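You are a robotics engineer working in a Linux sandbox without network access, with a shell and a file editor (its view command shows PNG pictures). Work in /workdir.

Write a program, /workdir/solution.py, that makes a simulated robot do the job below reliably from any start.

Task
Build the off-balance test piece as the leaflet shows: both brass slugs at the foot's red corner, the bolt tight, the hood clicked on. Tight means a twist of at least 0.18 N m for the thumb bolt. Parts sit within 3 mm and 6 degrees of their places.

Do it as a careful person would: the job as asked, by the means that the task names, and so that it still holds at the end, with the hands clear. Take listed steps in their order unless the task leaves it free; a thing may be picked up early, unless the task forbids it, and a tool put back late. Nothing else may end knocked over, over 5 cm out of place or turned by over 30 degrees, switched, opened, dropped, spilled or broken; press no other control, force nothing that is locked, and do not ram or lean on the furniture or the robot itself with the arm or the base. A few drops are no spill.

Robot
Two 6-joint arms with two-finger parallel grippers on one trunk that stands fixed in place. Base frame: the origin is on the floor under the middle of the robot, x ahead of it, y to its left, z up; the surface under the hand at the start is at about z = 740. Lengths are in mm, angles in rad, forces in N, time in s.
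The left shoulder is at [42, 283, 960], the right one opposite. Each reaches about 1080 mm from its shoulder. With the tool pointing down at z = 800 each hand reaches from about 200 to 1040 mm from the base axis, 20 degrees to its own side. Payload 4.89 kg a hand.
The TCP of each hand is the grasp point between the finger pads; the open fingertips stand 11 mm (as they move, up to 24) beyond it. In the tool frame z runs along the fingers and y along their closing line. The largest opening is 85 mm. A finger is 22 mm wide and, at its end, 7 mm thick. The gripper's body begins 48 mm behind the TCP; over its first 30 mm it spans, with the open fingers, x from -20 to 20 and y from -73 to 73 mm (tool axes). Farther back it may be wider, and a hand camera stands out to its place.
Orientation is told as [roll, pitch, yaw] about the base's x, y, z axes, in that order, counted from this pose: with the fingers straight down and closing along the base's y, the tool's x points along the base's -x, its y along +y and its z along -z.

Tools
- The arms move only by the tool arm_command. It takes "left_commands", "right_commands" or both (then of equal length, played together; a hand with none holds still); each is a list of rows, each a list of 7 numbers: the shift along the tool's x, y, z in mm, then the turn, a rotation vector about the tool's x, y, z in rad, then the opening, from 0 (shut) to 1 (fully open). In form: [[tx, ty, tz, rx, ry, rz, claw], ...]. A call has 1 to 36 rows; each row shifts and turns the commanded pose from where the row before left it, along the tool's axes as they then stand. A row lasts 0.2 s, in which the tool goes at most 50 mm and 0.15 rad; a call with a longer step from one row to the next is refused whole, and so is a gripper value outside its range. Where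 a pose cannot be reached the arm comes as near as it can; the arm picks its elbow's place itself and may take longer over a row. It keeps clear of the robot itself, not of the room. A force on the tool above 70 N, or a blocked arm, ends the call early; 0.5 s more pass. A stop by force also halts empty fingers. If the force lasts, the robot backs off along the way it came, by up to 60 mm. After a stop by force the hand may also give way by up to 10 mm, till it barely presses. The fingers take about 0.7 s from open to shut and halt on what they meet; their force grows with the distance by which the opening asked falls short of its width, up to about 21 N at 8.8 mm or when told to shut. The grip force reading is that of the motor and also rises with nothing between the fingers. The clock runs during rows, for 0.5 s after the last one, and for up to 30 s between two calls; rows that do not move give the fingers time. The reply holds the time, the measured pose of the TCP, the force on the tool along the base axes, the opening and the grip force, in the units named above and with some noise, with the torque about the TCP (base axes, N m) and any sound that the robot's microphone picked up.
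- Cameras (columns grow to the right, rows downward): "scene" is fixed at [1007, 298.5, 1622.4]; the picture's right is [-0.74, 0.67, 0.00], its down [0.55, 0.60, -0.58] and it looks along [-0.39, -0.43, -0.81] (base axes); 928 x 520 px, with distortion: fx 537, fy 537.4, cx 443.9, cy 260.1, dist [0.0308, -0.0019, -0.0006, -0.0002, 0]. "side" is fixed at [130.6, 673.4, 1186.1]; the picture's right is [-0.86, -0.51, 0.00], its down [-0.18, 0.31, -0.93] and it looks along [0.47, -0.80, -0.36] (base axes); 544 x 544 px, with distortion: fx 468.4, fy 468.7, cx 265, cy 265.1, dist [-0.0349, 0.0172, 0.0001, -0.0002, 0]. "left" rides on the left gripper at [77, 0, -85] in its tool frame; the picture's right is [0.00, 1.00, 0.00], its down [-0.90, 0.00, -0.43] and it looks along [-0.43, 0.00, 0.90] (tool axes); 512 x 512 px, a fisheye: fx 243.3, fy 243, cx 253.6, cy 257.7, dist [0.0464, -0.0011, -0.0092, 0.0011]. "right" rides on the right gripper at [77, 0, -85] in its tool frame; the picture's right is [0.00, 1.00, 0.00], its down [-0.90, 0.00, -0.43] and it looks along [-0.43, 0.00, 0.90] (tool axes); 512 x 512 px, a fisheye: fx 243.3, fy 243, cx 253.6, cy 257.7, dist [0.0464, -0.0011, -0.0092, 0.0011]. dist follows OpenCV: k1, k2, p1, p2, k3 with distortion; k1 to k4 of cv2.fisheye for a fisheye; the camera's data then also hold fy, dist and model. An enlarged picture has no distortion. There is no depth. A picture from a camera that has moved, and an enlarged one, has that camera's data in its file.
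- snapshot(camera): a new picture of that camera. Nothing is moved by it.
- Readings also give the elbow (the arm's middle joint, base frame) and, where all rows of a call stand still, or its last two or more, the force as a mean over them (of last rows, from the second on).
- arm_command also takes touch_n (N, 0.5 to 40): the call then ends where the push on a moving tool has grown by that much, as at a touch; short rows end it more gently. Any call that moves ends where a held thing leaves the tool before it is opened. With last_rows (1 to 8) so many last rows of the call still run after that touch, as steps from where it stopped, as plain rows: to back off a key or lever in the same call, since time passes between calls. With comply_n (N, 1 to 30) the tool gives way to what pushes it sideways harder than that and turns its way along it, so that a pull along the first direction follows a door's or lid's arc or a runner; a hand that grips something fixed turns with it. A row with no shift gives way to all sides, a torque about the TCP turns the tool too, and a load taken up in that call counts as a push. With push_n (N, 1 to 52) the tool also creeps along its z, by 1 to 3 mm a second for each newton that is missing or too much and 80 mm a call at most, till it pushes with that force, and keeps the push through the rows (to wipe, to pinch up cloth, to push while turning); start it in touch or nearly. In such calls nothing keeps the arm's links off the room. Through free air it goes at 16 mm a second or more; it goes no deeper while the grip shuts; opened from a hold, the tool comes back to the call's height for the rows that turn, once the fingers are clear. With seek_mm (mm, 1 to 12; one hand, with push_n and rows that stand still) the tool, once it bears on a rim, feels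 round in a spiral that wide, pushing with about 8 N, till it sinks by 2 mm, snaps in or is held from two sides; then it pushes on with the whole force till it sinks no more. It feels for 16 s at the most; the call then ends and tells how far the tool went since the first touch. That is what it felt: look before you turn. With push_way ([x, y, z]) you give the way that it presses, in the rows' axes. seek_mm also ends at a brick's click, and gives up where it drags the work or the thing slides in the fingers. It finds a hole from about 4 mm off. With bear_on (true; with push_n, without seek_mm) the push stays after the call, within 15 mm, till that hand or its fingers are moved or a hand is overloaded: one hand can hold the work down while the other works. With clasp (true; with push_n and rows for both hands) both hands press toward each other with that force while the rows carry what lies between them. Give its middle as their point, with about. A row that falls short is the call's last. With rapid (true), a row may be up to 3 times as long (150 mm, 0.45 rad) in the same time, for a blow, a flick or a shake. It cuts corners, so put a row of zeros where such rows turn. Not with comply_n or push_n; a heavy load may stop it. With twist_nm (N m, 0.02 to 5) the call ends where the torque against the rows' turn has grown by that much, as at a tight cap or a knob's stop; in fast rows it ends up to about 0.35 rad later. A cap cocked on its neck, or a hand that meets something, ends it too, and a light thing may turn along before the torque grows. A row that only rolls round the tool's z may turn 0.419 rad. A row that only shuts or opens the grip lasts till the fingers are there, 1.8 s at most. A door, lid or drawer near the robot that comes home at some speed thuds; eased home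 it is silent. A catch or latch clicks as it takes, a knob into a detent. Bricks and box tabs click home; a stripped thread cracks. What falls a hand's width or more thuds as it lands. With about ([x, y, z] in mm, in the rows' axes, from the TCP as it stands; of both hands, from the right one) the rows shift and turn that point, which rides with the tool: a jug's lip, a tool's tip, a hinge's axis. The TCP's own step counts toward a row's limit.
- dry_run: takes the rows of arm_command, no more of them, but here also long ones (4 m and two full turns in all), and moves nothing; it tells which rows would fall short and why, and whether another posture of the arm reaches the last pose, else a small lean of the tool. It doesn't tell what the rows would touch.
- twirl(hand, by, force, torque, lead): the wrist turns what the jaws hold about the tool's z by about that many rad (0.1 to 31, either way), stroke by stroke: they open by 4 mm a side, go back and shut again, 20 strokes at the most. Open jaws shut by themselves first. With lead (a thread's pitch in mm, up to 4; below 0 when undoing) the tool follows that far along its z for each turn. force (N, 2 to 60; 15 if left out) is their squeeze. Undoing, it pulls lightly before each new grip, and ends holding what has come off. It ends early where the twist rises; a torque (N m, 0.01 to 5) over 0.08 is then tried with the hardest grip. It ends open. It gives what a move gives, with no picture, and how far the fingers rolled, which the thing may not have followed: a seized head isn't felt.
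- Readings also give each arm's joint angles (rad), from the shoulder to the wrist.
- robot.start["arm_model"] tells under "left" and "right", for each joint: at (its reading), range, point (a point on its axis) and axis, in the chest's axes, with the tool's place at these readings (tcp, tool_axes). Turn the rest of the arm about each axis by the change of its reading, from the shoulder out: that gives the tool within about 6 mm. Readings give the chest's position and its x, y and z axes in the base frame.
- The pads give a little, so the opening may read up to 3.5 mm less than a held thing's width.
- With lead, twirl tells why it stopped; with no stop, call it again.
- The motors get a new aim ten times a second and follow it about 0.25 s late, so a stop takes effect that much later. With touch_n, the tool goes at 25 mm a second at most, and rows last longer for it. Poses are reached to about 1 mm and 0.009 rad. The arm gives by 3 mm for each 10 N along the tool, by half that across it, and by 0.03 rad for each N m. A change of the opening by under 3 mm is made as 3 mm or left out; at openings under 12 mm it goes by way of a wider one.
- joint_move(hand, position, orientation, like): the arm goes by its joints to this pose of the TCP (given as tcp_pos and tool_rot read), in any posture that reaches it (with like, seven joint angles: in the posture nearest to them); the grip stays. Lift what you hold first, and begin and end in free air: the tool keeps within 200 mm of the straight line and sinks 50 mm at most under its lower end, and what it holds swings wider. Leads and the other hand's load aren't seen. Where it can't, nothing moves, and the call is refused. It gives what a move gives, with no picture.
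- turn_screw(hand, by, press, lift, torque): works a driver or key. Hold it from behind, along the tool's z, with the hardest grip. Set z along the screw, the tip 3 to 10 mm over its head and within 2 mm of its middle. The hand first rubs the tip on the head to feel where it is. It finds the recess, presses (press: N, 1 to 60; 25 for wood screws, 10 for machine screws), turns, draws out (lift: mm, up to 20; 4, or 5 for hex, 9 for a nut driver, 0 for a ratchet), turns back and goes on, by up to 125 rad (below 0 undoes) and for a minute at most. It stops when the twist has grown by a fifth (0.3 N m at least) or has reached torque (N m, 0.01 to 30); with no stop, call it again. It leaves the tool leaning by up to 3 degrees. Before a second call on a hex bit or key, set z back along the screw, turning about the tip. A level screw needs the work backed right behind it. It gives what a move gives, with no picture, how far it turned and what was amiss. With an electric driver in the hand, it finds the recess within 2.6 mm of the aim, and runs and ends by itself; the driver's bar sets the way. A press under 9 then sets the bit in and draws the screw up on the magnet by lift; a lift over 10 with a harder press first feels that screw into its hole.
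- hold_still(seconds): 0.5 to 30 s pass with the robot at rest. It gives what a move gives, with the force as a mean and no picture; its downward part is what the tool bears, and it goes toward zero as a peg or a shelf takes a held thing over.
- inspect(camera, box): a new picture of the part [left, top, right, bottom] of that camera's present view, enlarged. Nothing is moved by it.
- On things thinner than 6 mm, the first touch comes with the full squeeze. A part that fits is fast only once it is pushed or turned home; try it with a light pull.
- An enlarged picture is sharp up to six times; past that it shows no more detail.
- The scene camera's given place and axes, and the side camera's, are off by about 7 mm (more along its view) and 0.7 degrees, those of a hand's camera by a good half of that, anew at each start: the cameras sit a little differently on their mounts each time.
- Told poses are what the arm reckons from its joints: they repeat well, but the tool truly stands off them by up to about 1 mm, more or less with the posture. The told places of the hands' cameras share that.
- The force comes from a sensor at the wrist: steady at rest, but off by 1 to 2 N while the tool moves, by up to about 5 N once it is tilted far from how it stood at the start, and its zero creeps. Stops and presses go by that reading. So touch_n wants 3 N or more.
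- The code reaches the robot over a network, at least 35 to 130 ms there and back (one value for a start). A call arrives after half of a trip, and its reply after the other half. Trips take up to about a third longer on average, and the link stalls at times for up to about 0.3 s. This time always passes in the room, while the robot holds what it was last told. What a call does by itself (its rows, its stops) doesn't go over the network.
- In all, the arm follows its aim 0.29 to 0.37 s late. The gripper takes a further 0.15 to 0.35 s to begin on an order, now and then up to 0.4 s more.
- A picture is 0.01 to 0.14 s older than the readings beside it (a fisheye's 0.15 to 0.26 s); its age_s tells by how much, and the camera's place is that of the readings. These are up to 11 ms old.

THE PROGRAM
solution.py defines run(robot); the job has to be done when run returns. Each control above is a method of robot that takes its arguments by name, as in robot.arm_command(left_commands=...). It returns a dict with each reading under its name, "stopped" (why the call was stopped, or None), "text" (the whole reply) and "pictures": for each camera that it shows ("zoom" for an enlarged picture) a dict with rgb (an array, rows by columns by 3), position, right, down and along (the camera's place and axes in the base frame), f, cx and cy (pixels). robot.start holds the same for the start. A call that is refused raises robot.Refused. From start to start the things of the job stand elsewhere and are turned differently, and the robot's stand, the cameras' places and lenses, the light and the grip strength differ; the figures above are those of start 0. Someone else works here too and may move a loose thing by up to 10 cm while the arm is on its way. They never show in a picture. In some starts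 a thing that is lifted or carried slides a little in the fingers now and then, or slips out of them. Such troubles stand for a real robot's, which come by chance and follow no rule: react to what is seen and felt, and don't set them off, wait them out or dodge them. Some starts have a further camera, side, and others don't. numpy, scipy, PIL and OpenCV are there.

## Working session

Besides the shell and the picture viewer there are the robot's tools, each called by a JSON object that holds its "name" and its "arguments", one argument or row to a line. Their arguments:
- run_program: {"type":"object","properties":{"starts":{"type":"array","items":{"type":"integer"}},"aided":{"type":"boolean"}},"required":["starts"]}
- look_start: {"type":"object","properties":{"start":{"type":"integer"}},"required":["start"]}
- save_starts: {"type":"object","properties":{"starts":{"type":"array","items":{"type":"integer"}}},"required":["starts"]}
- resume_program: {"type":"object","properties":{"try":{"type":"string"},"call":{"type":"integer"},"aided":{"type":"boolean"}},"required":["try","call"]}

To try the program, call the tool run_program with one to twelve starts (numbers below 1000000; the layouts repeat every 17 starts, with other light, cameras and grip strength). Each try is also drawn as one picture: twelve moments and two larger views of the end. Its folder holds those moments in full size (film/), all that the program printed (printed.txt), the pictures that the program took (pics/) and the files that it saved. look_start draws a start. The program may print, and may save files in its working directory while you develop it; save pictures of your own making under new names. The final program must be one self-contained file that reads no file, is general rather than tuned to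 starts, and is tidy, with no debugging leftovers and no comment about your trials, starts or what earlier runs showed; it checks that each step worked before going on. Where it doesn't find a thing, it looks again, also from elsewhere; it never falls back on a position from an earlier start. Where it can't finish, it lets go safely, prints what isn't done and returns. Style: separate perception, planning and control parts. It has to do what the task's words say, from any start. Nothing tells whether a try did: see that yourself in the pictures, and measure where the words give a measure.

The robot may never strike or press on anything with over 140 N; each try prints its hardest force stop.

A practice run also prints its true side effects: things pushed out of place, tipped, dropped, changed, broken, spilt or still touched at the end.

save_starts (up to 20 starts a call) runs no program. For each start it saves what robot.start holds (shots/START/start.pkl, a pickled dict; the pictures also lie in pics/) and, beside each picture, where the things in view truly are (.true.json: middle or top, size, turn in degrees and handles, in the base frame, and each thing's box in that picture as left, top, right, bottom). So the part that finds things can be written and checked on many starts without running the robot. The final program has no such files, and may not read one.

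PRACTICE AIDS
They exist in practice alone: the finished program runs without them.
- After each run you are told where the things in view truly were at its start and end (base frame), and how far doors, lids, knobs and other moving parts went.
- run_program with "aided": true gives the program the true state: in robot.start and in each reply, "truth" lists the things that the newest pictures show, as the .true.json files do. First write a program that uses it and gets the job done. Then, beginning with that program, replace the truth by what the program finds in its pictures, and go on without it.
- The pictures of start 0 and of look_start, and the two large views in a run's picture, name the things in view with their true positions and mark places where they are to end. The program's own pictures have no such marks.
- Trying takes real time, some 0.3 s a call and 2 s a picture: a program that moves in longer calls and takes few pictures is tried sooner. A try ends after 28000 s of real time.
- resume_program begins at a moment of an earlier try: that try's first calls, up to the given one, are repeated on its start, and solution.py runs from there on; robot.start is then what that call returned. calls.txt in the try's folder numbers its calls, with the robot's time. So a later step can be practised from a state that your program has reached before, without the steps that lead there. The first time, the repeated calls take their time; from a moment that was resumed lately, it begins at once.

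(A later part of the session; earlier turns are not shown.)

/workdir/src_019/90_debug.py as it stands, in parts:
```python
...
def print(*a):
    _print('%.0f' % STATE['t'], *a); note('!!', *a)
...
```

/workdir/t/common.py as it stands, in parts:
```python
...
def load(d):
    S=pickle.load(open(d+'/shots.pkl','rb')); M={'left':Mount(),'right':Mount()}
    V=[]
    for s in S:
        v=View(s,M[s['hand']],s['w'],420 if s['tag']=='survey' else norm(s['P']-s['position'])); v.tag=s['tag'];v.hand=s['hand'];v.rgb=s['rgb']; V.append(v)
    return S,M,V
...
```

```bash
cd /workdir && cat src/40_planning.py src/50_control.py
```

```text
# ======================================================================================================================
# Planning
# ======================================================================================================================

STEEPEST = 62 * DEG     # the tool never leans farther than this
PAD_REACH = 4.0         # how far the fingertips go past the point that they hold
PLAY = 13.0             # how much wider than a part the fingers open
STAND_OFF = 45.0        # how far over its grasp the hand looks at a part
REGRASP = 10.0          # the cost of putting a part down and taking it again


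class Arm:
    """The kinematics of one arm, which keeps the posture that it starts in."""

    def __init__(self, side, start):
        model = start['arm_model'][side]
        chest, self.tool = pose(start['chest position']), pose(model['tcp'])
        chest[:3, :3], self.tool[:3, :3] = np.transpose(start['chest axes']), np.transpose(model['tool_axes'])
        used = np.ptp(model['range'], axis=1) > 0
        self.home, self.ranges, points, axes = (np.array(model[key])[used] for key in ('at', 'range', 'point', 'axis'))
        self.tool, self.points = chest @ self.tool, apply(chest, points)
        self.axes = axes @ chest[:3, :3].T / norm(axes, axis=1)[:, None]
        self.sense = -np.sign(self.axes[-1] @ self.tool[:3, 2])
        self.side, self.outward = side, np.sign(self.points[0, 1])

    def forward(self, angles):
        """For sets of the first five angles: the tool's poses, and the joints' points and axes."""
        turns, shifts = np.tile(np.eye(3), (len(angles), 1, 1)), np.zeros((len(angles), 3))
        points, axes = [], []
        for point, axis, change in zip(self.points, self.axes, (angles - self.home[:5]).T):
            points.append(turns @ point + shifts)
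            axes.append(turns @ axis)
            turns = turns @ Rotation.from_rotvec(change[:, None] * axis).as_matrix()
            shifts = points[-1] - turns @ point
        tools = np.tile(np.eye(4), (len(angles), 1, 1))
        tools[:, :3] = turns @ self.tool[:3]
        tools[:, :3, 3] += shifts
        return tools, np.stack(points + [turns @ self.points[5] + shifts], 1), np.stack(axes, 1)

    def solve(self, goals):
        """For poses of the tool: the strain of reaching them (infinite if out of reach), the last joint's angle
        counted as a turn about the upward direction, and the points of the wrist's joints."""
        angles = np.tile(self.home[:5], (len(goals), 1))
        for _ in range(14):
            tools, points, axes = self.forward(angles)
            miss = np.c_[(goals - tools)[:, :3, 3], 300 * (goals - tools)[:, :3, 2]]
            rates = np.dstack([np.cross(axes, tools[:, None, :3, 3] - points[:, :5]),
                               300 * np.cross(axes, tools[:, None, :3, 2])])
            step = np.linalg.solve(rates @ rates.transpose(0, 2, 1) + 30 * np.eye(5), rates @ miss[..., None])[..., 0]
            angles += step / np.maximum(1, abs(step).max(1, keepdims=True) / 0.35)
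            angles = angles.clip(self.ranges[:5, 0] + 0.2, self.ranges[:5, 1] - 0.2)
        along_x, along_y = np.einsum('nij,ni->jn', tools[:, :3, :2], goals[:, :3, 0])
        twist = wrap(self.sense * self.home[5] - np.arctan2(along_y, along_x))
        inward = -self.outward * goals[:, 1, 3]
        strain = (3 * np.maximum(0, 0.9 - angles[:, 2]) + 2 * np.maximum(0, abs(twist) - 2.3) + 0.05 * twist ** 2
                  + np.maximum(0, inward + 100) / 400)
        reached = (norm(miss, axis=1) < 1) & (abs(twist) < self.ranges[5, 1] - 0.2) & (inward < 330)
        return np.where(reached, strain, np.inf), twist, points[:, 3:]


def raised(frames, height):
    return shift(z=height) @ frames


def withdrawn(tool, distance):
    """The tool moved upward within the plane of its pads, so that they slide clear of what is between them."""
    way = np.array(UP) - tool[2, 1] * tool[:3, 1]
    return pose(distance * way / norm(way)) @ tool


def clearance(frames, points, relief):
    """For each pose, how far the lowest of its points stays above a relief."""
    gaps = []
    for first in range(0, len(frames), 400):
        some = np.float32(frames[first:first + 400])
        placed = points @ some[:, :3, :3].transpose(0, 2, 1) + some[:, None, :3, 3]
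        gaps.append((placed[..., 2] - relief.under(placed)).min(1))
    return np.concatenate(gaps)


class Space:
    """The room that a skyline leaves for hand and wrist."""
    PENALTIES = {0: np.inf, 2: REGRASP, 4: 2, 12: 0.4}      # for coming within so many mm of something

    def __init__(self, skyline):
        self.within = {margin: skyline.grown(margin) for margin in self.PENALTIES}
        self.wide = skyline.grown(60)

    def cost(self, arm, tools, openings=(FULLY_OPEN,)):
        """How awkward it is to come down to each pose with these openings; infinite if it cannot be done."""
        costs = 6 * (tilt_of(tools) / STEEPEST) ** 2
        costs[(costs > 6) | (abs(tools[:, 2, 1]) > 0.3)] = np.inf
        points = np.unique(np.vstack([hand_points(round(opening)) for opening in openings]), axis=0)
        for margin, penalty in self.PENALTIES.items():
            if len(left := np.flatnonzero(np.isfinite(costs))):
                costs[left] += np.where(clearance(tools[left], points, self.within[margin]) < 0.5, penalty, 0)
        for height in (0, 110):
            if len(left := np.flatnonzero(np.isfinite(costs))):
                strain, _, wrist = arm.solve(raised(tools[left], height))
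                costs[left] += np.where((wrist[..., 2] - self.wide.under(wrist)).min(1) > 70, strain / 2, np.inf)
        return costs


@dataclass(eq=False)
class Grasp:
    tool: np.ndarray        # the tool's pose in the part's frame
    width: float
    cost: float = 0.0       # 0 for the grasps that are sure enough to build a part in with
    play: float = PLAY

    @property
    def openings(self):
        """Shut on the part, and clear of it."""
        return self.width, min(self.width + self.play, FULLY_OPEN)


def pinch(point, turn, width, aside=0.0):
    """The tool's pose that holds a point between the ends of its pads."""
    return shift(*point) @ turn @ POINTING_DOWN @ shift(aside, 0, PAD_REACH - finger_length(width))


def grasps(shape):
    """The grasps across a part's sides, across its corners and over its ends, up to turns about its axis.

    A round part is only sure to be placed well if the camera sees it from the side."""
    found, over_ends = [], lean(np.pi / 2) @ spin(np.pi / 2)
    for pitch, aside in grid(np.arange(-180, 180, 15), (0, -7, 7)):
        sure = -60 <= pitch <= -45 if shape is BOLT else -30 <= pitch <= (30 if shape.folds else 0)
        cost = 1.5 * bool(aside) + 0.5 * (not sure)
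        for rank, (z, width) in enumerate(shape.holds):
            found.append(Grasp(pinch((0, 0, z), lean(pitch * DEG), width, aside), width, cost + rank))
            if shape.folds:
                turn, width = spin(30 * DEG) @ lean(pitch * DEG), width / np.cos(30 * DEG)
                found.append(Grasp(pinch((0, 0, z), turn, width, aside), width, cost + 2))
        if shape.height < 40 and pitch % 90 == 0:
            turn = spin(pitch * DEG) @ over_ends
            found.append(Grasp(pinch(shape.middle, turn, shape.height, aside), shape.height, cost + 4))
    for side in (-1, 1) if shape in SLUGS else ():      # with the pads' edges, if it has rolled against something
        found.append(Grasp(pinch((0, 0, shape.height + 3.5), lean(side * np.pi / 2), width), width, 7, PLAY / 2))
        found.append(Grasp(pinch(shape.middle, over_ends, shape.height, 12 * side), shape.height, 8, PLAY / 2))
    return found


def equivalents(shape, placed):
    """The poses that describe a part equally well; a round one gets its y level."""
    if shape.folds == 0 and abs(placed[2, 2]) < 0.99:
        placed = placed @ spin(np.arctan2(placed[2, 1], placed[2, 0]))
    return [placed] + [placed @ shape.flip] * shape.reversible


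@dataclass(eq=False)
class Transfer:
    """One pick and place: the part's pose before and after, and how it is held."""
    arm: Arm
    start: np.ndarray
    goal: np.ndarray
    grasp: Grasp
    final: bool


class Planner:
    """Finds the best way to bring a thing to its target, or else to a better place and attitude on the table."""

    def __init__(self, bench, thing, tools):
        """`tools` tells for each arm where its tool is now."""
        self.bench, self.thing, self.shape, self.tools = bench, thing, thing.shape, tools
        self.space = Space(bench.skyline(without=thing))
        self.spins = np.array([spin(a) for a in np.arange(0, 360, 60 if self.shape.folds else 15) * DEG])

    def costs(self, arm, frames, options):
        """The cost of each grasp (rows) on a part in each of some poses (columns)."""
        costs = np.full((len(options), len(frames)), np.inf)
        for openings in {grasp.openings for grasp in options}:
            rows = [k for k, grasp in enumerate(options) if grasp.openings == openings]
            tools = np.concatenate([frames @ options[k].tool for k in rows])
            costs[rows] = self.space.cost(arm, tools, openings).reshape(len(rows), -1)
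        return costs

    def picks(self, options):
        """Each way to pick the thing up: the arm, the thing's pose, the grasps, and their cost at each spin."""
        for arm, now in self.tools.items():
            for start in equivalents(self.shape, self.thing.pose):
                costs = self.costs(arm, start @ self.spins, options)
                for row, grasp in zip(costs, options):
                    tools = start @ self.spins @ grasp.tool
                    turn = norm(tools[:, :3, :3] - now[:3, :3], axis=(1, 2))
                    way = norm(raised(tools, STAND_OFF)[:, :3, 3] - now[:3, 3], axis=1)
                    row += grasp.cost + 0.1 * turn ** 0.5 + 0.4 * (way > 150) + 4 * ((way > 10) | (turn > 0.2))
                usable = np.flatnonzero(np.isfinite(costs).any(1))
                if len(usable):
                    yield arm, start, [options[k] for k in usable], costs[usable]

    def cheapest(self, options, goals, extra, paired, final):
        """`paired` tells which spins of the grasp go with which goals; `extra` is what each goal costs as such."""
        transfer, least = None, np.inf
        for arm, start, usable, picking in self.picks(options):
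            putting = self.costs(arm, goals, usable) + extra
            costs = picking[:, :, None] + putting[:, None] + np.where(paired, 0, np.inf)
            row, turn, goal = np.unravel_index(costs.argmin(), costs.shape)
            if costs.min() < least:
                grasp = replace(usable[row], tool=self.spins[turn] @ usable[row].tool)
                transfer, least = Transfer(arm, start, goals[goal] @ inv(self.spins[turn]), grasp, final), costs.min()
        return transfer

    def to_target(self, target):
        steps = np.arange(len(self.spins))
        paired = (steps[:, None] - steps) % (6 // self.shape.folds if self.shape.folds else 1) == 0
        options = [grasp for grasp in grasps(self.shape) if grasp.cost == 0]
        return self.cheapest(options, target @ self.spins, 0, paired, True)

    def free_places(self, count):
        """Places on the bare table, within easy reach, that are roomy and not far from the thing."""
        bare = widened(widened(self.bench.bare, 6), -6) & (self.space.within[0].heights == TABLE)
        room = Relief(cv2.distanceTransform(np.uint8(bare), cv2.DIST_L2, 5) * Relief.CELL)
        places = grid(np.arange(440, 800, 10), np.arange(-450, 451, 10))
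        places = places[room.under(places) > self.shape.size + 15]
        costs = (norm(places - self.thing.middle[:2], axis=1) / 250
                 + np.maximum(0, self.shape.size + 70 - room.under(places)) / 12)
        places, chosen = places[np.argsort(costs)], []
        while len(places) and len(chosen) < count:
            chosen.append(places[0])
            places = places[norm(places - places[0], axis=1) > 100]
        return chosen

    def rests(self, place):
        """The poses in which the thing can be left on a place."""
        for tilt in BOLT.tilts if self.shape is BOLT else (0, 90) if self.shape.reversible else (0, 90, 180):
            turn = lean(tilt * DEG) @ spin(30 * DEG if self.shape.folds else 0)
            lowest = apply(turn, self.shape.corners)[:, 2].min()
            level = shift(*-apply(turn, self.shape.middle)[:2], TABLE - lowest) @ turn
            for heading in range(0, 60 if tilt in (0, 180) else 360, 30):
                yield shift(*place) @ spin(heading * DEG) @ level

    def to_table(self, target):
        """The first transfer of the cheapest way that leads to the target by regrasps on the table."""
        rests = [(rank, rest) for rank, place in enumerate(self.free_places(3)) for rest in self.rests(place)]
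        if not rests:
            return None
        sixths = self.spins[::len(self.spins) // 6]
        frames = np.array([np.concatenate([same @ sixths for same in equivalents(self.shape, rest)])
                           for _, rest in rests])
        goals, detour = frames.reshape(-1, 4, 4), np.array([REGRASP + 0.7 * rank for rank, _ in rests])
        options = grasps(self.shape)
        own = np.tile([grasp.cost for grasp in options], len(self.tools))
        holding = np.vstack([self.costs(arm, goals, options) for arm in self.tools])
        holding = holding.reshape(len(own), len(rests), -1).min(2)
        ending = np.vstack([self.costs(arm, target @ self.spins, options) for arm in self.tools]).min(1)
        ending[own > 0] = np.inf
        to_go = np.full(len(rests), np.inf)
        for _ in range(3):
            putting = np.minimum(ending, (holding + to_go).min(1))
            to_go = detour + (holding + (own + putting)[:, None]).min(0)
        return self.cheapest(options, goals, np.repeat(to_go, frames.shape[1]), True, False)


def swing_and_yaw(tool):
    """A tool's orientation as a lean, given as a rotation vector, that follows a turn about the upward direction."""
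    axis = np.cross(DOWN, tool[:3, 2])
    swing = axis / np.sinc(tilt_of(tool) / np.pi)
    return swing, turn_of(pose(turn=-swing) @ tool @ POINTING_DOWN)[2]


def route(start, goal, wrist_turn, points, ceiling, pace):
    """Poses, about a row apart, between two poses, raised so that the tool's points stay over a relief.

    Of the two ways round, it takes the one that is nearer to the turn that the wrist has to make."""
    (swing_a, yaw_a), (swing_b, yaw_b) = swing_and_yaw(start), swing_and_yaw(goal)
    turn = wrist_turn + wrap(yaw_b - yaw_a - wrist_turn)
    count = 2 + int(max(norm((goal - start)[:3, 3]) / pace, np.hypot(turn, norm(swing_b - swing_a)) / 0.135))
    poses = np.array([pose(start[:3, 3] + t * (goal - start)[:3, 3], swing_a + t * (swing_b - swing_a))
                      @ spin(yaw_a + t * turn) @ POINTING_DOWN for t in np.linspace(0, 1, count)])
    heights = maximum_filter1d(poses[:, 2, 3] - clearance(poses, points, ceiling), 5)
    heights = np.minimum(np.maximum.accumulate(heights), np.maximum.accumulate(heights[::-1])[::-1])
    poses[:, 2, 3] = np.maximum(poses[:, 2, 3], heights)
    return list(poses)


def viewpoint(point, yaw, pitch, distance):
    """The tool's pose that puts a point straight ahead of its camera."""
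    turn = spin(yaw * DEG) @ lean(pitch * DEG) @ POINTING_DOWN
    return moved_to(turn, point - apply(turn @ CAMERA, (0, 0, distance)))


# ======================================================================================================================
# Control
# ======================================================================================================================

FISHEYE_FOCAL, PICTURE_SIZE = 245.0, 512
FREE_PACE, LADEN_PACE, FEELING_PACE = 45.0, 30.0, 2.5      # mm a row
TORQUES = (0.29, 0.26, 0.23)        # N m, all well over the 0.18 that the bolt needs; a weak grip slips at the first


class Mishap(Exception):
    """A step went wrong in a way that another try may mend."""


class Lost(Mishap):
    """A part is not in the fingers, or not where it was thought to be."""


class Hand:
    """One arm with its gripper and camera."""

    def __init__(self, robot, side):
        self.robot, self.side = robot, side
        self.arm, self.mount = Arm(side, robot.start), Mount()
        self.reply, self.opening = robot.start, FULLY_OPEN
        self.load = self.grasp = None
        self.snapped = False    # whether the load has been heard to snap in

    def reading(self, name):
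        return np.array(self.reply[f'{self.side}_{name}'])

    @property
    def pose(self):
        turn = Rotation.from_euler('xyz', self.reading('tool_rot')).as_rotvec()
        return pose(self.reading('tcp_pos') + self.mount.offset, turn) @ POINTING_DOWN

    @property
    def width(self):
        return float(self.reading('grip_width'))

    @property
    def load_pose(self):
        return self.pose @ inv(self.grasp.tool)

    @property
    def points(self):
        """Points of the hand and of what it holds, in the tool's frame."""
        points = hand_points(round(self.width))
        if self.load:
            corners = self.load.shape.corners
            points = np.vstack([points, np.float32(apply(inv(self.grasp.tool), np.vstack([corners, corners.mean(0)])))])
        return points

    def run(self, rows, **options):
        """Plays rows of shift and turn. Returns why they were stopped, or None."""
        rows = [[*map(float, row), self.opening / FULLY_OPEN] for row in rows]
        for first in range(0, len(rows), 36):
            self.reply = self.robot.arm_command(**{f'{self.side}_commands': rows[first:first + 36]}, **options)
            self.snapped |= 'snap' in str(self.reply.get('heard'))
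            if self.load and (self.width < 2 or 'left the tool' in str(self.reply['stopped'])):
                name, self.load = self.load.shape.name, None
                raise Lost(f'the {name} has slipped out of the fingers')
            if self.reply['stopped']:
                return self.reply['stopped']
        return None

    def rows_through(self, poses, pace):
        """Rows that lead through the poses; a pose that is given twice makes a row that stands still."""
        rows, here = [], self.pose
        for there in poses:
            way, turn = (inv(here) @ there)[:3, 3], turn_of(inv(here) @ there)
            count = int(max(norm(way) / pace, norm(turn) / 0.145)) + 1
            rows += [np.r_[way @ pose(turn=turn * k / count)[:3, :3], turn] / count for k in range(count)]
            here = there
        return rows

    def go(self, *poses, pace=FREE_PACE):
        """Moves through free air and comes to rest."""
        goal = poses[-1]
        for way in (poses, [goal]):
            stopped = self.run(self.rows_through([*way, goal, goal], pace))
            if stopped:
                break
            if norm((self.pose - goal)[:3, 3]) < 6 and norm(turn_of(inv(self.pose) @ goal)) < 0.06:
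                return
        raise Mishap(f'the {self.side} hand did not get to its place ({stopped or "out of reach"})')

    def travel(self, goal, ceiling):
        """Goes up, across and down to a pose, keeping over a relief."""
        wrist_turn = self.arm.solve(goal[None])[1][0] - self.arm.sense * self.reading('joint angles')[-1]
        pace = LADEN_PACE if self.load else FREE_PACE
        poses = route(self.pose, goal, wrist_turn, self.points, ceiling, pace)
        self.go(poses[0], *poses, poses[-1], goal, pace=pace + 3)

    def feel(self, *poses, force=6, pace=FEELING_PACE, **options):
        """Moves through poses until the hand meets a force."""
        self.run(self.rows_through(poses, pace), touch_n=force, **options)

    def press(self, force, rows=3, **options):
        """Presses straight down."""
        self.run(np.zeros((rows, 6)), push_n=force, push_way=(-self.pose[2, :3]).tolist(), **options)

    def click_down(self, unladen):
        """Pushes the load down firmly. Returns whether it was heard to snap in, or else holds against a light pull.

        `unladen` is the upward force that the wrist reads in free air."""
        self.feel(raised(self.pose, -18), force=25, pace=1.5)
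        if self.snapped:
            return True
        self.go(raised(self.pose, 4))
        pull = unladen - self.reading('ft_force')[2]
        self.feel(raised(self.pose, -8))
        return pull > 2.2

    def set_fingers(self, opening):
        self.opening = min(opening, FULLY_OPEN)
        self.run(np.zeros((1, 6)))

    def take(self, thing, grasp):
        self.grasp, self.snapped = grasp, False
        self.set_fingers(0)
        if abs(self.width - grasp.width) > 4:
            raise Lost(f'the fingers have not shut on the {thing.shape.name}')
        self.load = thing

    def let_go(self):
        self.load = None
        self.set_fingers(self.grasp.openings[1])

    def look(self, point, radius):
        """An enlarged picture of what lies within a radius of a point."""
        x, y, z = apply(inv(self.pose @ CAMERA @ self.mount.seat), point)
        off_axis, distance = np.hypot(x, y) + 1e-6, norm((x, y, z))
        middle = PICTURE_SIZE / 2 + FISHEYE_FOCAL * np.arctan2(off_axis, z) * np.array([x, y]) / off_axis
        half = np.clip(FISHEYE_FOCAL * np.arctan2(radius, distance), 43, 140)
        middle = middle.clip(half + 60, PICTURE_SIZE - half - 60)
        reply = self.robot.inspect(camera=self.side, box=[int(edge) for edge in np.r_[middle - half, middle + half]])
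        return View(reply['pictures']['zoom'], self.mount, self.width, z)

    def twirl(self):
        """Turns what is between the fingers clockwise for some turns. Returns whether it came to a stop."""
        self.reply = self.robot.twirl(hand=self.side, by=16, force=15, torque=TORQUES[0], lead=1.0)
        self.opening = self.width
        return bool(self.reply['stopped'])

    def twist(self, torque):
        """Turns what is between the fingers a little clockwise. Returns whether it met that torque."""
        self.set_fingers(0)
        self.run(np.zeros((2, 6)))
        return 'torque' in str(self.run([(0, 0, 0, 0, 0, 0.02)] * 25, twist_nm=torque))
```

```bash
cd /workdir && cat src/60_job.py; cat t/common.py; python3 -c "
import json
d=json.load(open('shots/0/pics/000_scene.true.json'))
print(json.dumps(d)[:3000])"
```

```text
# ======================================================================================================================
# The job
# ======================================================================================================================

RED_POCKET, SECOND_POCKET, THIRD_POCKET = POCKETS
STEPS = (       # what goes in, and where its frame then is in the foot's frame
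    ('first aluminium slug in the foot', ALUMINIUM, (*SECOND_POCKET, 14)),
    ('second aluminium slug in the foot', ALUMINIUM, (*THIRD_POCKET, 14)),
    ('brass slug in the foot', BRASS, (*RED_POCKET, 14)),
    ('carrier', CARRIER, (0, 0, 32)),
    ('first green slug in the carrier', PLASTIC, (*SECOND_POCKET, 50.6)),
    ('second green slug in the carrier', PLASTIC, (*THIRD_POCKET, 50.6)),
    ('brass slug in the carrier', BRASS, (*RED_POCKET, 50.6)),
    ('keeper', KEEPER, (0, 0, 68.6)),
    ('sleeve', SLEEVE, (0, 0, 12)),
    ('end plate', END_PLATE, (0, 0, 88.4)),
    ('bolt in its hole', BOLT, (0, 0, 31)),
    ('bolt tight', None, (0, 0, 26.2)),
    ('hood clicked on', HOOD, (0, 0, 102.5)))
STATIONS = ((470, 390), (630, 520), (790, 390), (630, 260), (790, 130), (630, 0), (470, 130))
CALIBRATING_VIEWS = ((0, 12, 300), (75, 0, 205), (0, -22, 240), (-75, 0, 205))      # yaw, pitch, distance
PECKS = ((0, 0), (2.5, 0), (-2.5, 0), (0, 2), (0, -2), (5, 0), (-5, 0), (7.5, 0), (-7.5, 0))    # along, across the view


class GaveUp(Exception):
    """The job cannot be finished."""


class Job:
    def __init__(self, robot):
        self.hands = [Hand(robot, side) for side in ('left', 'right')]
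        self.bench = Bench()
        self.stack = []         # the foot and what has been built on it
        self.fallen = set()     # the kinds of part that may lie in odd ways
        self.last_seen = None   # where a part was lost
        self.searches = 0       # how many there have been since a part was last taken
        self.done = 0

    # Getting about

    def park(self, hand):
        berth = shift(450, 550 * hand.arm.outward, 1050) @ POINTING_DOWN
        if norm((hand.pose - berth)[:3, 3]) > 20:
            hand.travel(berth, self.bench.ceiling(hand.load))

    def bring(self, hand, goal):
        """Brings a hand to a pose, with the other one out of its way."""
        self.park(self.hands[hand is self.hands[0]])
        hand.travel(goal, self.bench.ceiling(hand.load))

    def look_from(self, hand, point, radius, viewpoints):
        """Pictures of a point from those of the viewpoints that the hand can take up."""
        tools = np.array([viewpoint(point, *where) for where in viewpoints])
        costs, views = Space(self.bench.skyline()).cost(hand.arm, tools), []
        for tool in tools[np.isfinite(costs)]:
            with suppress(Mishap):
                self.bring(hand, tool)
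                views.append(hand.look(point, radius))
        return views

    def hand_for(self, point):
        """The hand on that point's side, or the one that is already there."""
        return min(self.hands, key=lambda hand: abs(0.3 * hand.pose[1, 3] + 200 * hand.arm.outward - point[1]))

    # Finding things

    def survey(self, aside=0):
        """Pictures of the whole table from above."""
        views = []
        for hand in self.hands:
            hand.set_fingers(FULLY_OPEN)
            for x, y in STATIONS:
                y = (y + aside) * hand.arm.outward
                self.bring(hand, shift(x - aside, y, 1050) @ POINTING_DOWN)
                views.append(hand.look((x - aside + 24, y, TABLE), 235))
        return views

    def look_round(self, point, first_yaw=-120):
        """Pictures of the table round a point, from three sides."""
        hand, middle = self.hand_for(point), (np.clip(point[0], 450, 780), point[1], TABLE)
        hand.set_fingers(FULLY_OPEN)
        return self.look_from(hand, middle, 190, [(first_yaw + k * 120, 0, 350) for k in range(3)])

    def find_foot(self):
        """Finds the foot, calibrates both cameras on it and then takes stock of the bench."""
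        places = grid(np.arange(300, 1000, 3.0), np.arange(-600, 600, 3.0))
        for aside in (0, 60):
            views = self.survey(aside)
            rating, foot = best(spot_foot(view, places) for view in views)
            if rating < 0.45:
                continue
            middle = apply(foot, (0, 0, 24))
            close = [view for hand in self.hands[::-1] for view in self.look_from(hand, middle, 52, CALIBRATING_VIEWS)]
            sightings = sightings_of(foot, views + close)
            if all(sum(view.mount is hand.mount for view, _ in sightings) >= 3 for hand in self.hands):
                break
        else:
            raise GaveUp('the foot is not to be seen')
        foot = calibrate(foot, sightings)
        for view in views + close:
            view.mask_fingers()
        turns = np.array([foot @ spin(k * 60 * DEG) for k in range(6)])
        foot = turns[score(FOOT, turns, close).argmax()]
        nests = [placed for _, placed in search(NEST, views, patch(foot[:3, 3], 1), (0,), Relief())]
        self.stack = [Thing(FOOT, foot, loose=False)]
        self.bench.things = [Thing(NEST, (nests + [raised(foot, -6)])[0], loose=False)] + self.stack
        self.bench.take_stock(views)

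    def write_off(self, thing, last_seen):
        """Takes a part off the map, so that it will be hunted for."""
        self.bench.disprove(thing)
        self.last_seen = last_seen

    def hunt(self, shape):
        """Looks farther and farther afield until no part of this kind is missing."""
        foot = self.stack[0].middle
        ways = [self.survey, lambda: self.look_round(foot, -100), lambda: self.survey(60)]
        if self.last_seen is not None:
            ways.insert(0, lambda: self.look_round(self.last_seen))
        for _ in ways:
            if not self.bench.missing(shape):
                break
            self.bench.take_stock(ways[self.searches % len(ways)](), self.fallen)
            self.searches += 1
            self.fallen.add(shape)
        if not self.bench.loose(shape):
            raise GaveUp(f'the {shape.name} is not to be found')

    def sits_at(self, thing, target, views):
        """Whether the pictures show a part at its target."""
        others = self.bench.solids(thing)
        placed = fit(thing.shape, target, views, others, SEATED, reaches=(2.5, 2) + CLOSE)
        top = (0, 0, thing.shape.height)
        return close_score(thing.shape, placed, views, others) > 0.3 and norm(apply(placed - target, top)) < 2.5

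    def confirm(self, hand, thing, target, felt):
        """Looks whether a part sits at its target. One picture may do if the hand has just felt it home."""
        middle = apply(target, thing.shape.middle)
        return (felt and self.sits_at(thing, target, [hand.look(middle, thing.shape.size + 15)])
                or self.sits_at(thing, target, self.look_from(hand, middle, thing.shape.size + 25,
                                                              [(yaw, -10, 270) for yaw in (-110, 0, 110)])))

    # Moving parts

    def plan(self, things, target):
        """The first of the things that can be brought to the target, or else to a better place, and how."""
        planners = [Planner(self.bench, thing, {hand.arm: hand.pose for hand in self.hands}) for thing in things]
        for way in (Planner.to_target, Planner.to_table):
            for planner in planners:
                if transfer := way(planner, target):
                    return planner.thing, transfer
        self.write_off(things[0], things[0].middle)
        raise Mishap(f'there is no way to take hold of the {things[0].shape.name}')

    def look_closely(self, hand, thing, views):
        """Measures a loose thing from just above it, and adds that picture to the views."""
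        shape = thing.shape
        views.append(hand.look(thing.middle, shape.size + 25))
        rating, placed = pinpoint(shape, thing.pose, views, self.bench.solids(thing))
        enough = 0.35 if shape.folds else 0.27      # round parts show fewer clear edges
        if rating < enough - 0.05 * min(2, self.bench.doubts(thing)):       # less will do if it keeps turning up there
            self.write_off(thing, thing.middle)
            raise Mishap(f'the {shape.name} is not where it was')
        thing.pose = placed

    def reach_for(self, shape, target):
        """Brings a hand over a part of this kind, and plans the transfer on what it sees from there."""
        things = self.bench.loose(shape)
        in_the_way = [thing for thing in things if norm((thing.middle - self.stack[0].middle)[:2]) < 45]
        (thing, transfer), views = self.plan(in_the_way or things, target), []
        for _ in range(4):
            hand = next(hand for hand in self.hands if hand.arm is transfer.arm)
            hand.opening = transfer.grasp.openings[1]
            self.bring(hand, withdrawn(transfer.start @ transfer.grasp.tool, STAND_OFF))
            self.look_closely(hand, thing, views)
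            thing, transfer = self.plan([thing], target)
            change = inv(hand.pose) @ withdrawn(transfer.start @ transfer.grasp.tool, STAND_OFF)
            if (transfer.arm is hand.arm and transfer.grasp.openings[1] == hand.opening
                    and norm(change[:3, 3]) < 12 and norm(turn_of(change)) < 0.3):
                return hand, thing, transfer
        raise Mishap(f'the {shape.name} looks different each time')

    def pick(self, hand, thing, transfer):
        tool = transfer.start @ transfer.grasp.tool
        hand.feel(withdrawn(tool, STAND_OFF - 5), tool, tool, force=5, pace=5)
        if norm((hand.pose - tool)[:3, 3]) > 2.5:
            raise Lost(f'the fingers met something over the {thing.shape.name}')
        hand.take(thing, replace(transfer.grasp, tool=inv(transfer.start) @ hand.pose))
        self.searches = 0

    def hover(self, hand, goal, on_stack):
        """Holds the load over its goal and measures how it is held. Returns the goal as it is seen from there."""
        thing, shape = hand.load, hand.load.shape
        gap = clearance(goal[None], np.float32(shape.corners), self.bench.skyline(thing).grown(20))[0]
        self.bring(hand, raised(goal, 15 - gap) @ hand.grasp.tool)
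        ends = np.array([apply(hand.load_pose, (0, 0, z)) for z in (0, shape.height)])
        view = hand.look(ends.mean(0) - (0, 0, 15), shape.size + 30)
        hand.grasp.tool = inv(measure_grasp(shape, hand.pose, hand.grasp, view)) @ hand.pose
        if not on_stack:
            return goal
        base = next(part for part in self.stack[::-1] if part.shape.folds)
        others = [solid.placed(hand.load_pose) for solid in shape.solids]
        others += [solid for part in self.stack if part is not base for solid in part.solids]
        seen = fit(base.shape, base.pose, [view], others, (2, 2, 0.05, 0.001, 0.001, 0.3), reaches=(2, 1.5) + CLOSE)
        if shape is SLEEVE:     # it has to pass both the foot and the keeper, which may sit a little twisted
            seen = seen @ spin(-turn_of(inv(base.pose) @ seen)[2] / 2)
        return seen @ inv(base.pose) @ goal

    def lower(self, hand, goal, on_stack):
        """Feels the load down to its goal. Returns whether it got there."""
        def short():
            return (hand.load_pose - goal)[2, 3]

        shape, height, unladen = hand.load.shape, short(), hand.reading('ft_force')[2]
        sideways = (goal @ hand.grasp.tool)[:3, 1]
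        for along, across in PECKS if on_stack and shape is BOLT else PECKS[:1]:
            aim = pose(along * np.cross(sideways, UP) + across * sideways) @ goal @ hand.grasp.tool
            if along or across:
                hand.go(raised(hand.pose, height - short()))
            hand.go(raised(aim, height))
            hand.feel(raised(aim, -3), force=4 if shape is BOLT else 6)
            if short() < 70:
                break
            height = short() + 3
        if not on_stack:
            return short() < 6
        slack = 3.3 if shape in (END_PLATE, HOOD) else 5        # about half of the shortest way that parts can jam by
        if 2 < short() < (70 if shape is BOLT else np.inf):
            hand.press(8, comply_n=2)
            hand.feel(raised(hand.pose, -3 - short()), comply_n=3)
        if short() > slack and shape is not BOLT and not hand.snapped:
            hand.press(8, seek_mm=3)
            hand.feel(raised(hand.pose, -3 - short()), comply_n=3)
        if shape is HOOD and (short() < slack or hand.snapped):
            return hand.click_down(unladen)
        return short() < slack

    def put(self, hand, goal, on_stack):
        """Puts the load down at its goal and draws back. Returns whether it could."""
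        for _ in range(3):
            if self.lower(hand, self.hover(hand, goal, on_stack), on_stack):
                hand.let_go()
                hand.go(withdrawn(hand.pose, STAND_OFF))
                return True
        return False

    def attempt(self, shape, target):
        """Moves a part of this kind once. Returns the part if it then sits at the target."""
        self.hunt(shape)
        (hand, thing, transfer), felt = self.reach_for(shape, target), False
        try:
            self.pick(hand, thing, transfer)
            if not (felt := self.put(hand, transfer.goal, transfer.final)):
                raise Mishap(f'the {shape.name} does not go into its place')
            if not transfer.final:
                thing.pose = transfer.goal
                return None
        except Mishap as mishap:
            print(mishap)
            if self.unload(hand, transfer.start):
                return None
        last_seen = hand.pose[:3, 3]
        over_target = norm((last_seen - target[:3, 3])[:2]) < 60
        if transfer.final and over_target and self.confirm(hand, thing, transfer.goal, felt):
            thing.pose, thing.loose = transfer.goal, False
            return thing
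        self.fallen.add(shape)
        self.write_off(thing, last_seen)
        return None

    def unload(self, hand, place):
        """Empties a hand and lifts it clear. Returns whether it had a load and put that in the place."""
        with suppress(Mishap):
            if hand.load and self.put(hand, place, False):
                return True
        with suppress(Mishap):
            if hand.load:
                hand.feel(raised(hand.pose, -150), pace=5)
            hand.load = None
            hand.set_fingers(max(hand.width, hand.grasp.width if hand.grasp else 0) + PLAY)
            hand.go(withdrawn(hand.pose, STAND_OFF))
        return False

    def build_in(self, shape, target):
        for _ in range(16):
            try:
                if thing := self.attempt(shape, target):
                    return self.stack.append(thing)
            except Mishap as mishap:
                print(mishap)
        raise GaveUp(f'the {shape.name} could not be put in')

    def tighten(self, target):
        """Screws the bolt down by its head, measures how tight it is and looks whether it is down."""
        def straddle():
            hand.set_fingers(width + PLAY)
            hand.feel(tool, pace=5)
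            return hand

        bolt, hand, width = self.stack[-1], self.hand_for(target[:3, 3]), BOLT.holds[0][1]
        tool = pinch(apply(target, (0, 0, 94)), pose(), width)
        for _ in range(3):
            self.bring(hand, raised(tool, STAND_OFF))
            tight = (any(straddle().twirl() for _ in range(4))
                     and any(straddle().twist(torque) for torque in TORQUES))
            hand.set_fingers(width + PLAY)
            hand.go(raised(hand.pose, STAND_OFF))
            if tight and self.confirm(hand, bolt, target, True):
                bolt.pose = target
                return
        raise GaveUp('the bolt does not come tight')

    def build(self):
        self.find_foot()
        for _, shape, place in STEPS:
            target = self.stack[0].pose @ shift(*place)
            if shape:
                self.build_in(shape, target)
            else:
                self.tighten(target)
            self.done += 1

    def stand_clear(self):
        for hand in self.hands:
            with suppress(Mishap):
                if hand.load:
                    self.unload(hand, hand.load.pose)
                self.park(hand)


def run(robot):
    job = Job(robot)
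    try:
        job.build()
    except (GaveUp, Mishap, robot.Refused) as reason:
        print(f'Stopped: {reason}.')
    job.stand_clear()
    left = [name for name, _, _ in STEPS[job.done:]]
    print(f'Not done: {", ".join(left)}.' if left else 'The test piece is built.')
import sys,pickle,glob,time; sys.path[:0]=['/workdir','/workdir/t']
from lib import *
import lib
from mont import mont
np.set_printoptions(precision=2,suppress=True,linewidth=170)
KIND={'brass slug':BRASS,'aluminium slug':ALUMINIUM,'green plastic slug':PLASTIC,'slug carrier':CARRIER,'slug keeper':KEEPER,'six-sided sleeve':SLEEVE,'end plate':END_PLATE,'thumb bolt':BOLT,'marker hood':HOOD,'test piece foot':FOOT}
def tpose(t):
    sh=KIND[t['name']]
    R=spin(t['yaw']*DEG)@lean(t['tilt']*DEG)
    if sh is BOLT: R=spin((t['yaw']+180)*DEG)@lean((83.5 if t['tilt']==83 else t['tilt'])*DEG)
    T=shift(*t['centre'])@R@shift(z=-sh.height/2)
    if t['tilt']==0 and abs(T[2,3]-740)<1.1: T[2,3]=740
    return sh,T
def truths(S):
    T={}
    for s in [S[0].get('start',{})]+S:
        for t in s.get('truth') or []:
            if t['name'] in KIND: T[(t['name'],tuple(t['centre']))]=tpose(t)
    return list(T.values())
def load(d):
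    S=pickle.load(open(d+'/shots.pkl','rb')); M={'left':Mount(),'right':Mount()}
    V=[]
    for s in S:
        v=View(s,M[s['hand']],s['w'],420 if s['tag']=='survey' else norm(s['P']-s['position'])); v.tag=s['tag'];v.hand=s['hand'];v.rgb=s['rgb']; V.append(v)
    return S,M,V
def draw(view,items,k=2,crop=None):
    im=cv2.resize(np.uint8(view.sharp if not hasattr(view,'rgb') else view.rgb)[...,::-1],None,fx=k,fy=k,interpolation=cv2.INTER_CUBIC)
    for sh,T in items:
        (l,),(eye,)=view.in_camera(sh,T[None]); e=sh.edges; s=eye-e[:,:3]
        e=e[(np.maximum((e[:,6:9]*s).sum(1),(e[:,9:]*s).sum(1))>0)&view.unhidden(sh,l,e[:,:3],())]
        P=apply(l,e[:,:3]); U=view.focal*P[:,:2]/P[:,2:]+view.centre
        for u in U[(abs(U)<2000).all(1)]: cv2.circle(im,tuple(int(round(v)) for v in (u+.5)*k-.5),1 if k>1 and view.focal>600 else 0,(255,0,255),-1)
    if crop is not None:
        u=view.project(crop[0][None])[:,0]*k; im=cv2.getRectSubPix(im,(crop[1]*k,)*2,tuple(map(float,u)))
    return im
RUNS=sorted(glob.glob('/workdir/runs/00[89]_start*'))
def loadcal(d):
    S,M,V=load(d); c,f=pickle.load(open('/workdir/t/cal.pkl','rb'))[d]
    for k in M: M[k].seat,M[k].offset=c[k]
    for v in V: v.mask_fingers()
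    return S,M,V,f
SH={s.name:s for s in PARTS+(NEST,RACK,STAND,FOOT)}
def shots(run): return pickle.load(open('/workdir/runs/%s/shots.pkl'%run,'rb'))
def viewof(s):
    p=dict(s); p['rgb']=cv2.imdecode(s['rgb'],1); v=View(p,Mount(s['seat'],s['offset']),s['w'],s['depth']); v.rgb=p['rgb']; return v
def heldpose(s): return s['tool']@inv(s['load'][1])
def label(im,t):
    cv2.putText(im,t,(5,22),0,.7,(0,255,255),2); return im
def tilt_of(frame): return np.arccos(np.clip(frame[2, 2], -1, 1))
{"time_s": 0.0, "things": [{"name": "brass slug", "centre": [552.0, 38.0, 756.0], "size": [14.0, 14.0, 32.0], "yaw": -107.0, "tilt": 0, "foot_top_z": [740.0, 772.0], "box": [526, 300, 536, 315]}, {"name": "aluminium slug", "centre": [512.0, 223.0, 756.0], "size": [14.0, 14.0, 32.0], "yaw": -124.0, "tilt": 0, "foot_top_z": [740.0, 772.0], "box": [619, 355, 632, 370]}, {"name": "aluminium slug", "centre": [731.0, 128.0, 756.0], "size": [14.0, 14.0, 32.0], "yaw": -49.0, "tilt": 0, "foot_top_z": [740.0, 772.0], "box": [493, 399, 503, 413]}, {"name": "brass slug", "centre": [713.0, 267.0, 756.0], "size": [14.0, 14.0, 32.0], "yaw": 38.0, "tilt": 0, "foot_top_z": [740.0, 772.0], "box": [564, 456, 576, 470]}, {"name": "green plastic slug", "centre": [535.0, 163.0, 756.0], "size": [14.0, 14.0, 32.0], "yaw": -22.0, "tilt": 0, "foot_top_z": [740.0, 772.0], "box": [584, 340, 596, 354]}, {"name": "green plastic slug", "centre": [672.0, 122.0, 756.0], "size": [14.0, 14.0, 32.0], "yaw": -159.0, "tilt": 0, "foot_top_z": [740.0, 772.0], "box": [514, 373, 524, 388]}, {"name": "slug carrier", "centre": [674.0, -174.0, 759.0], "size": [58.0, 50.0, 37.0], "yaw": 22.0, "tilt": 0, "foot_top_z": [740.0, 777.0], "box": [392, 258, 423, 290]}, {"name": "slug keeper", "centre": [807.0, 119.0, 750.0], "size": [58.0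, 50.0, 19.0], "yaw": -108.0, "tilt": 0, "foot_top_z": [740.0, 759.0], "box": [443, 417, 479, 453]}, {"name": "six-sided sleeve", "centre": [824.0, -278.0, 781.0], "size": [65.0, 56.0, 83.0], "yaw": 35.0, "tilt": 0, "foot_top_z": [740.0, 823.0], "box": [287, 252, 330, 304]}, {"name": "end plate", "centre": [478.0, -205.0, 751.0], "size": [65.0, 56.0, 21.0], "yaw": 163.0, "tilt": 0, "foot_top_z": [740.0, 761.0], "box": [455, 201, 482, 228]}, {"name": "thumb bolt", "centre": [793.0, -42.0, 748.0], "size": [26.0, 26.0, 98.0], "yaw": -54.0, "tilt": 83, "foot_top_z": [730.0, 766.0], "box": [377, 356, 432, 372]}, {"name": "marker hood", "centre": [592.0, -71.0, 753.0], "size": [65.0, 56.0, 27.0], "yaw": 166.0, "tilt": 0, "foot_top_z": [740.0, 767.0], "box": [459, 267, 489, 302]}, {"name": "test piece foot", "centre": [645.0, 50.0, 762.0], "size": [65.0, 56.0, 32.0], "yaw": -90.0, "tilt": 0, "foot_top_z": [746.0, 778.0], "box": [482, 323, 518, 359]}, {"name": "tennis ball", "centre": [668.0, 444.0, 777.0], "size": [66.0, 66.0, 66.0], "yaw": 110.0, "tilt": 0, "foot_top_z": [744.0, 810.0], "box": [665, 508, 715, 529]}, {"name": "small red dish", "centre": [668.0, 444.0, 750.0], "size": [95.0, 95.0, 20.0], "yaw": -70.0, "tilt": 0, "foot_top_z": [740.0, 760.0], "box": [648, 491, 726, 529]}]}
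```

```bash
cd /workdir && cat mont.py; python3 - <<'E'
import cv2, numpy as np
ims=[]
for n in range(17):
    im=cv2.imread(f'shots/{n}/pics/000_scene.png')
    ims.append(cv2.resize(im,(464,260),interpolation=cv2.INTER_AREA))
ims.append(np.zeros_like(ims[0]))
rows=[np.hstack(ims[i:i+3]) for i in range(0,18,3)]
cv2.imwrite('pics/m.png',np.vstack(rows))
E
```

```text
import cv2,numpy as np,sys,glob
def mont(files,out,cols=3,size=512,label=True):
    L=[]
    for f in files:
        im=cv2.imread(f) if isinstance(f,str) else f
        s=size/max(im.shape[:2]); im=cv2.resize(im,None,fx=s,fy=s,interpolation=cv2.INTER_AREA if s<1 else cv2.INTER_CUBIC)
        if label and isinstance(f,str): cv2.putText(im,f.split('/')[-1][:-4],(4,14),0,.45,(0,255,255),1)
        L.append(im)
    H=max(i.shape[0] for i in L);W=max(i.shape[1] for i in L)
    L=[cv2.copyMakeBorder(i,0,H-i.shape[0],0,W-i.shape[1],0) for i in L]
    cols=min(cols,len(L))
    while len(L)%cols: L.append(np.zeros_like(L[0]))
    cv2.imwrite(out,np.vstack([np.hstack(L[j:j+cols]) for j in range(0,len(L),cols)]))
if __name__=='__main__':
    mont(sys.argv[3:],'/workdir/pics/m.png',int(sys.argv[1]),int(sys.argv[2]))
```

View /workdir/pics/m.png

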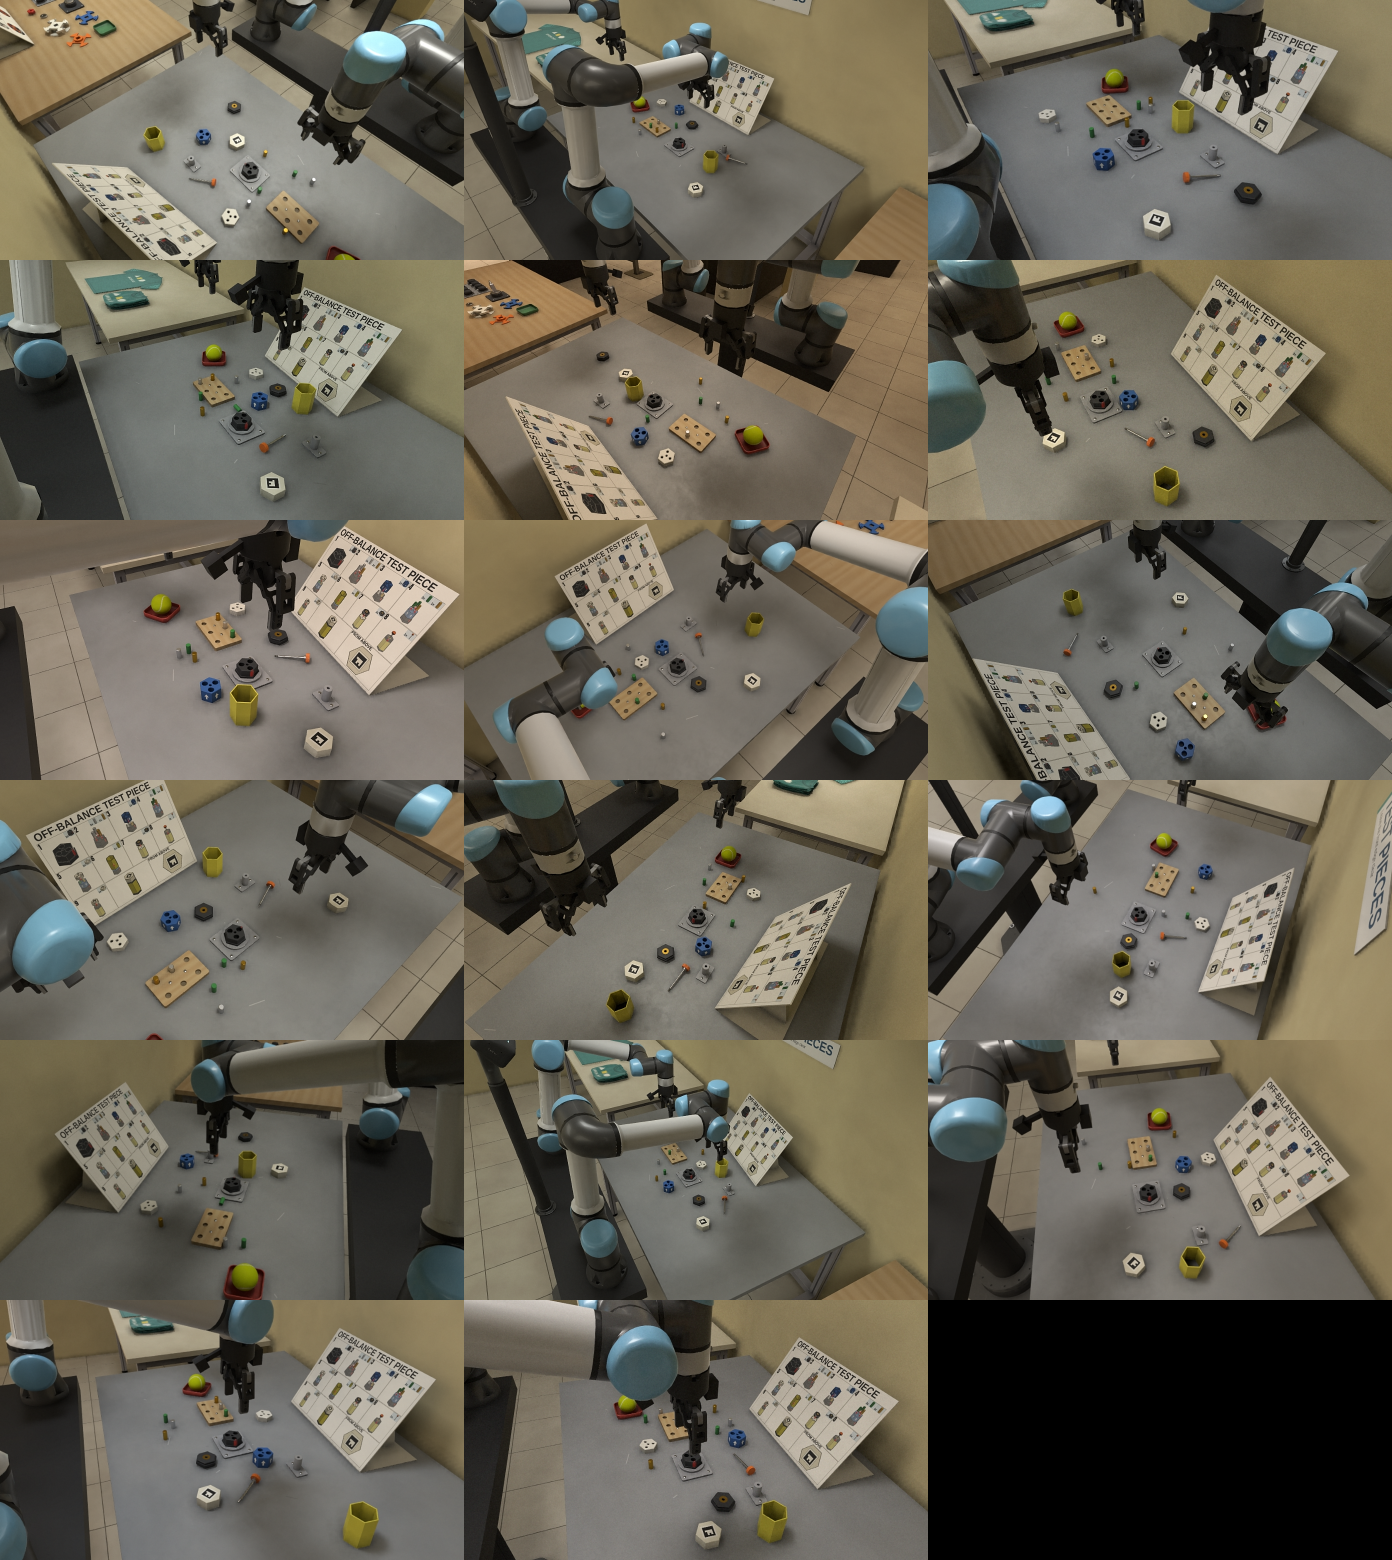

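```bash
cd /workdir && ls runs | awk -F_ '{print $1}' | uniq -c | tail -14; ls runs | grep -E '^01[3-9]' | tr '\n' ' '; ls pics | head -50; ls runs/019_start103 runs/019_start103/film; ls runs/019_start103/pics | wc -l
```

```text
      1 006
      1 007
      6 008
     12 009
      3 010
      6 011
      1 012
      1 013
     12 014
     12 015
      8 016
     12 017
     12 018
     12 019
013_start40 014_start34 014_start39 014_start41 014_start42 014_start43 014_start44 014_start45 014_start47 014_start48 014_start49 014_start50 014_start52 015_start49 015_start51 015_start53 015_start54 015_start55 015_start56 015_start57 015_start58 015_start59 015_start60 015_start61 015_start62 016_start64 016_start65 016_start66 016_start67 016_start68 016_start69 016_start70 016_start71 017_start72 017_start73 017_start74 017_start75 017_start76 017_start77 017_start78 017_start79 017_start80 017_start81 017_start82 017_start83 018_start84 018_start85 018_start86 018_start87 018_start88 018_start89 018_start90 018_start91 018_start92 018_start93 018_start94 018_start95 019_start100 019_start101 019_start102 019_start103 019_start104 019_start105 019_start106 019_start107 019_start108 019_start109 019_start110 019_start111 false0.png
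false9.png
leaf.png
m.png
m1.png
m2.png
map0.png
map9.png
parts.png
sc0.png
sc12.png
sc6.png
runs/019_start103:
calls.txt
film
film.png
log.txt
pics
printed.txt
shots.pkl
solution.py

runs/019_start103/film:
00_0s.png
01_23s.png
02_49s.png
03_74s.png
04_134s.png
05_169s.png
06_217s.png
07_271s.png
08_349s.png
09_413s.png
10_519s.png
11_713s.png
150
```

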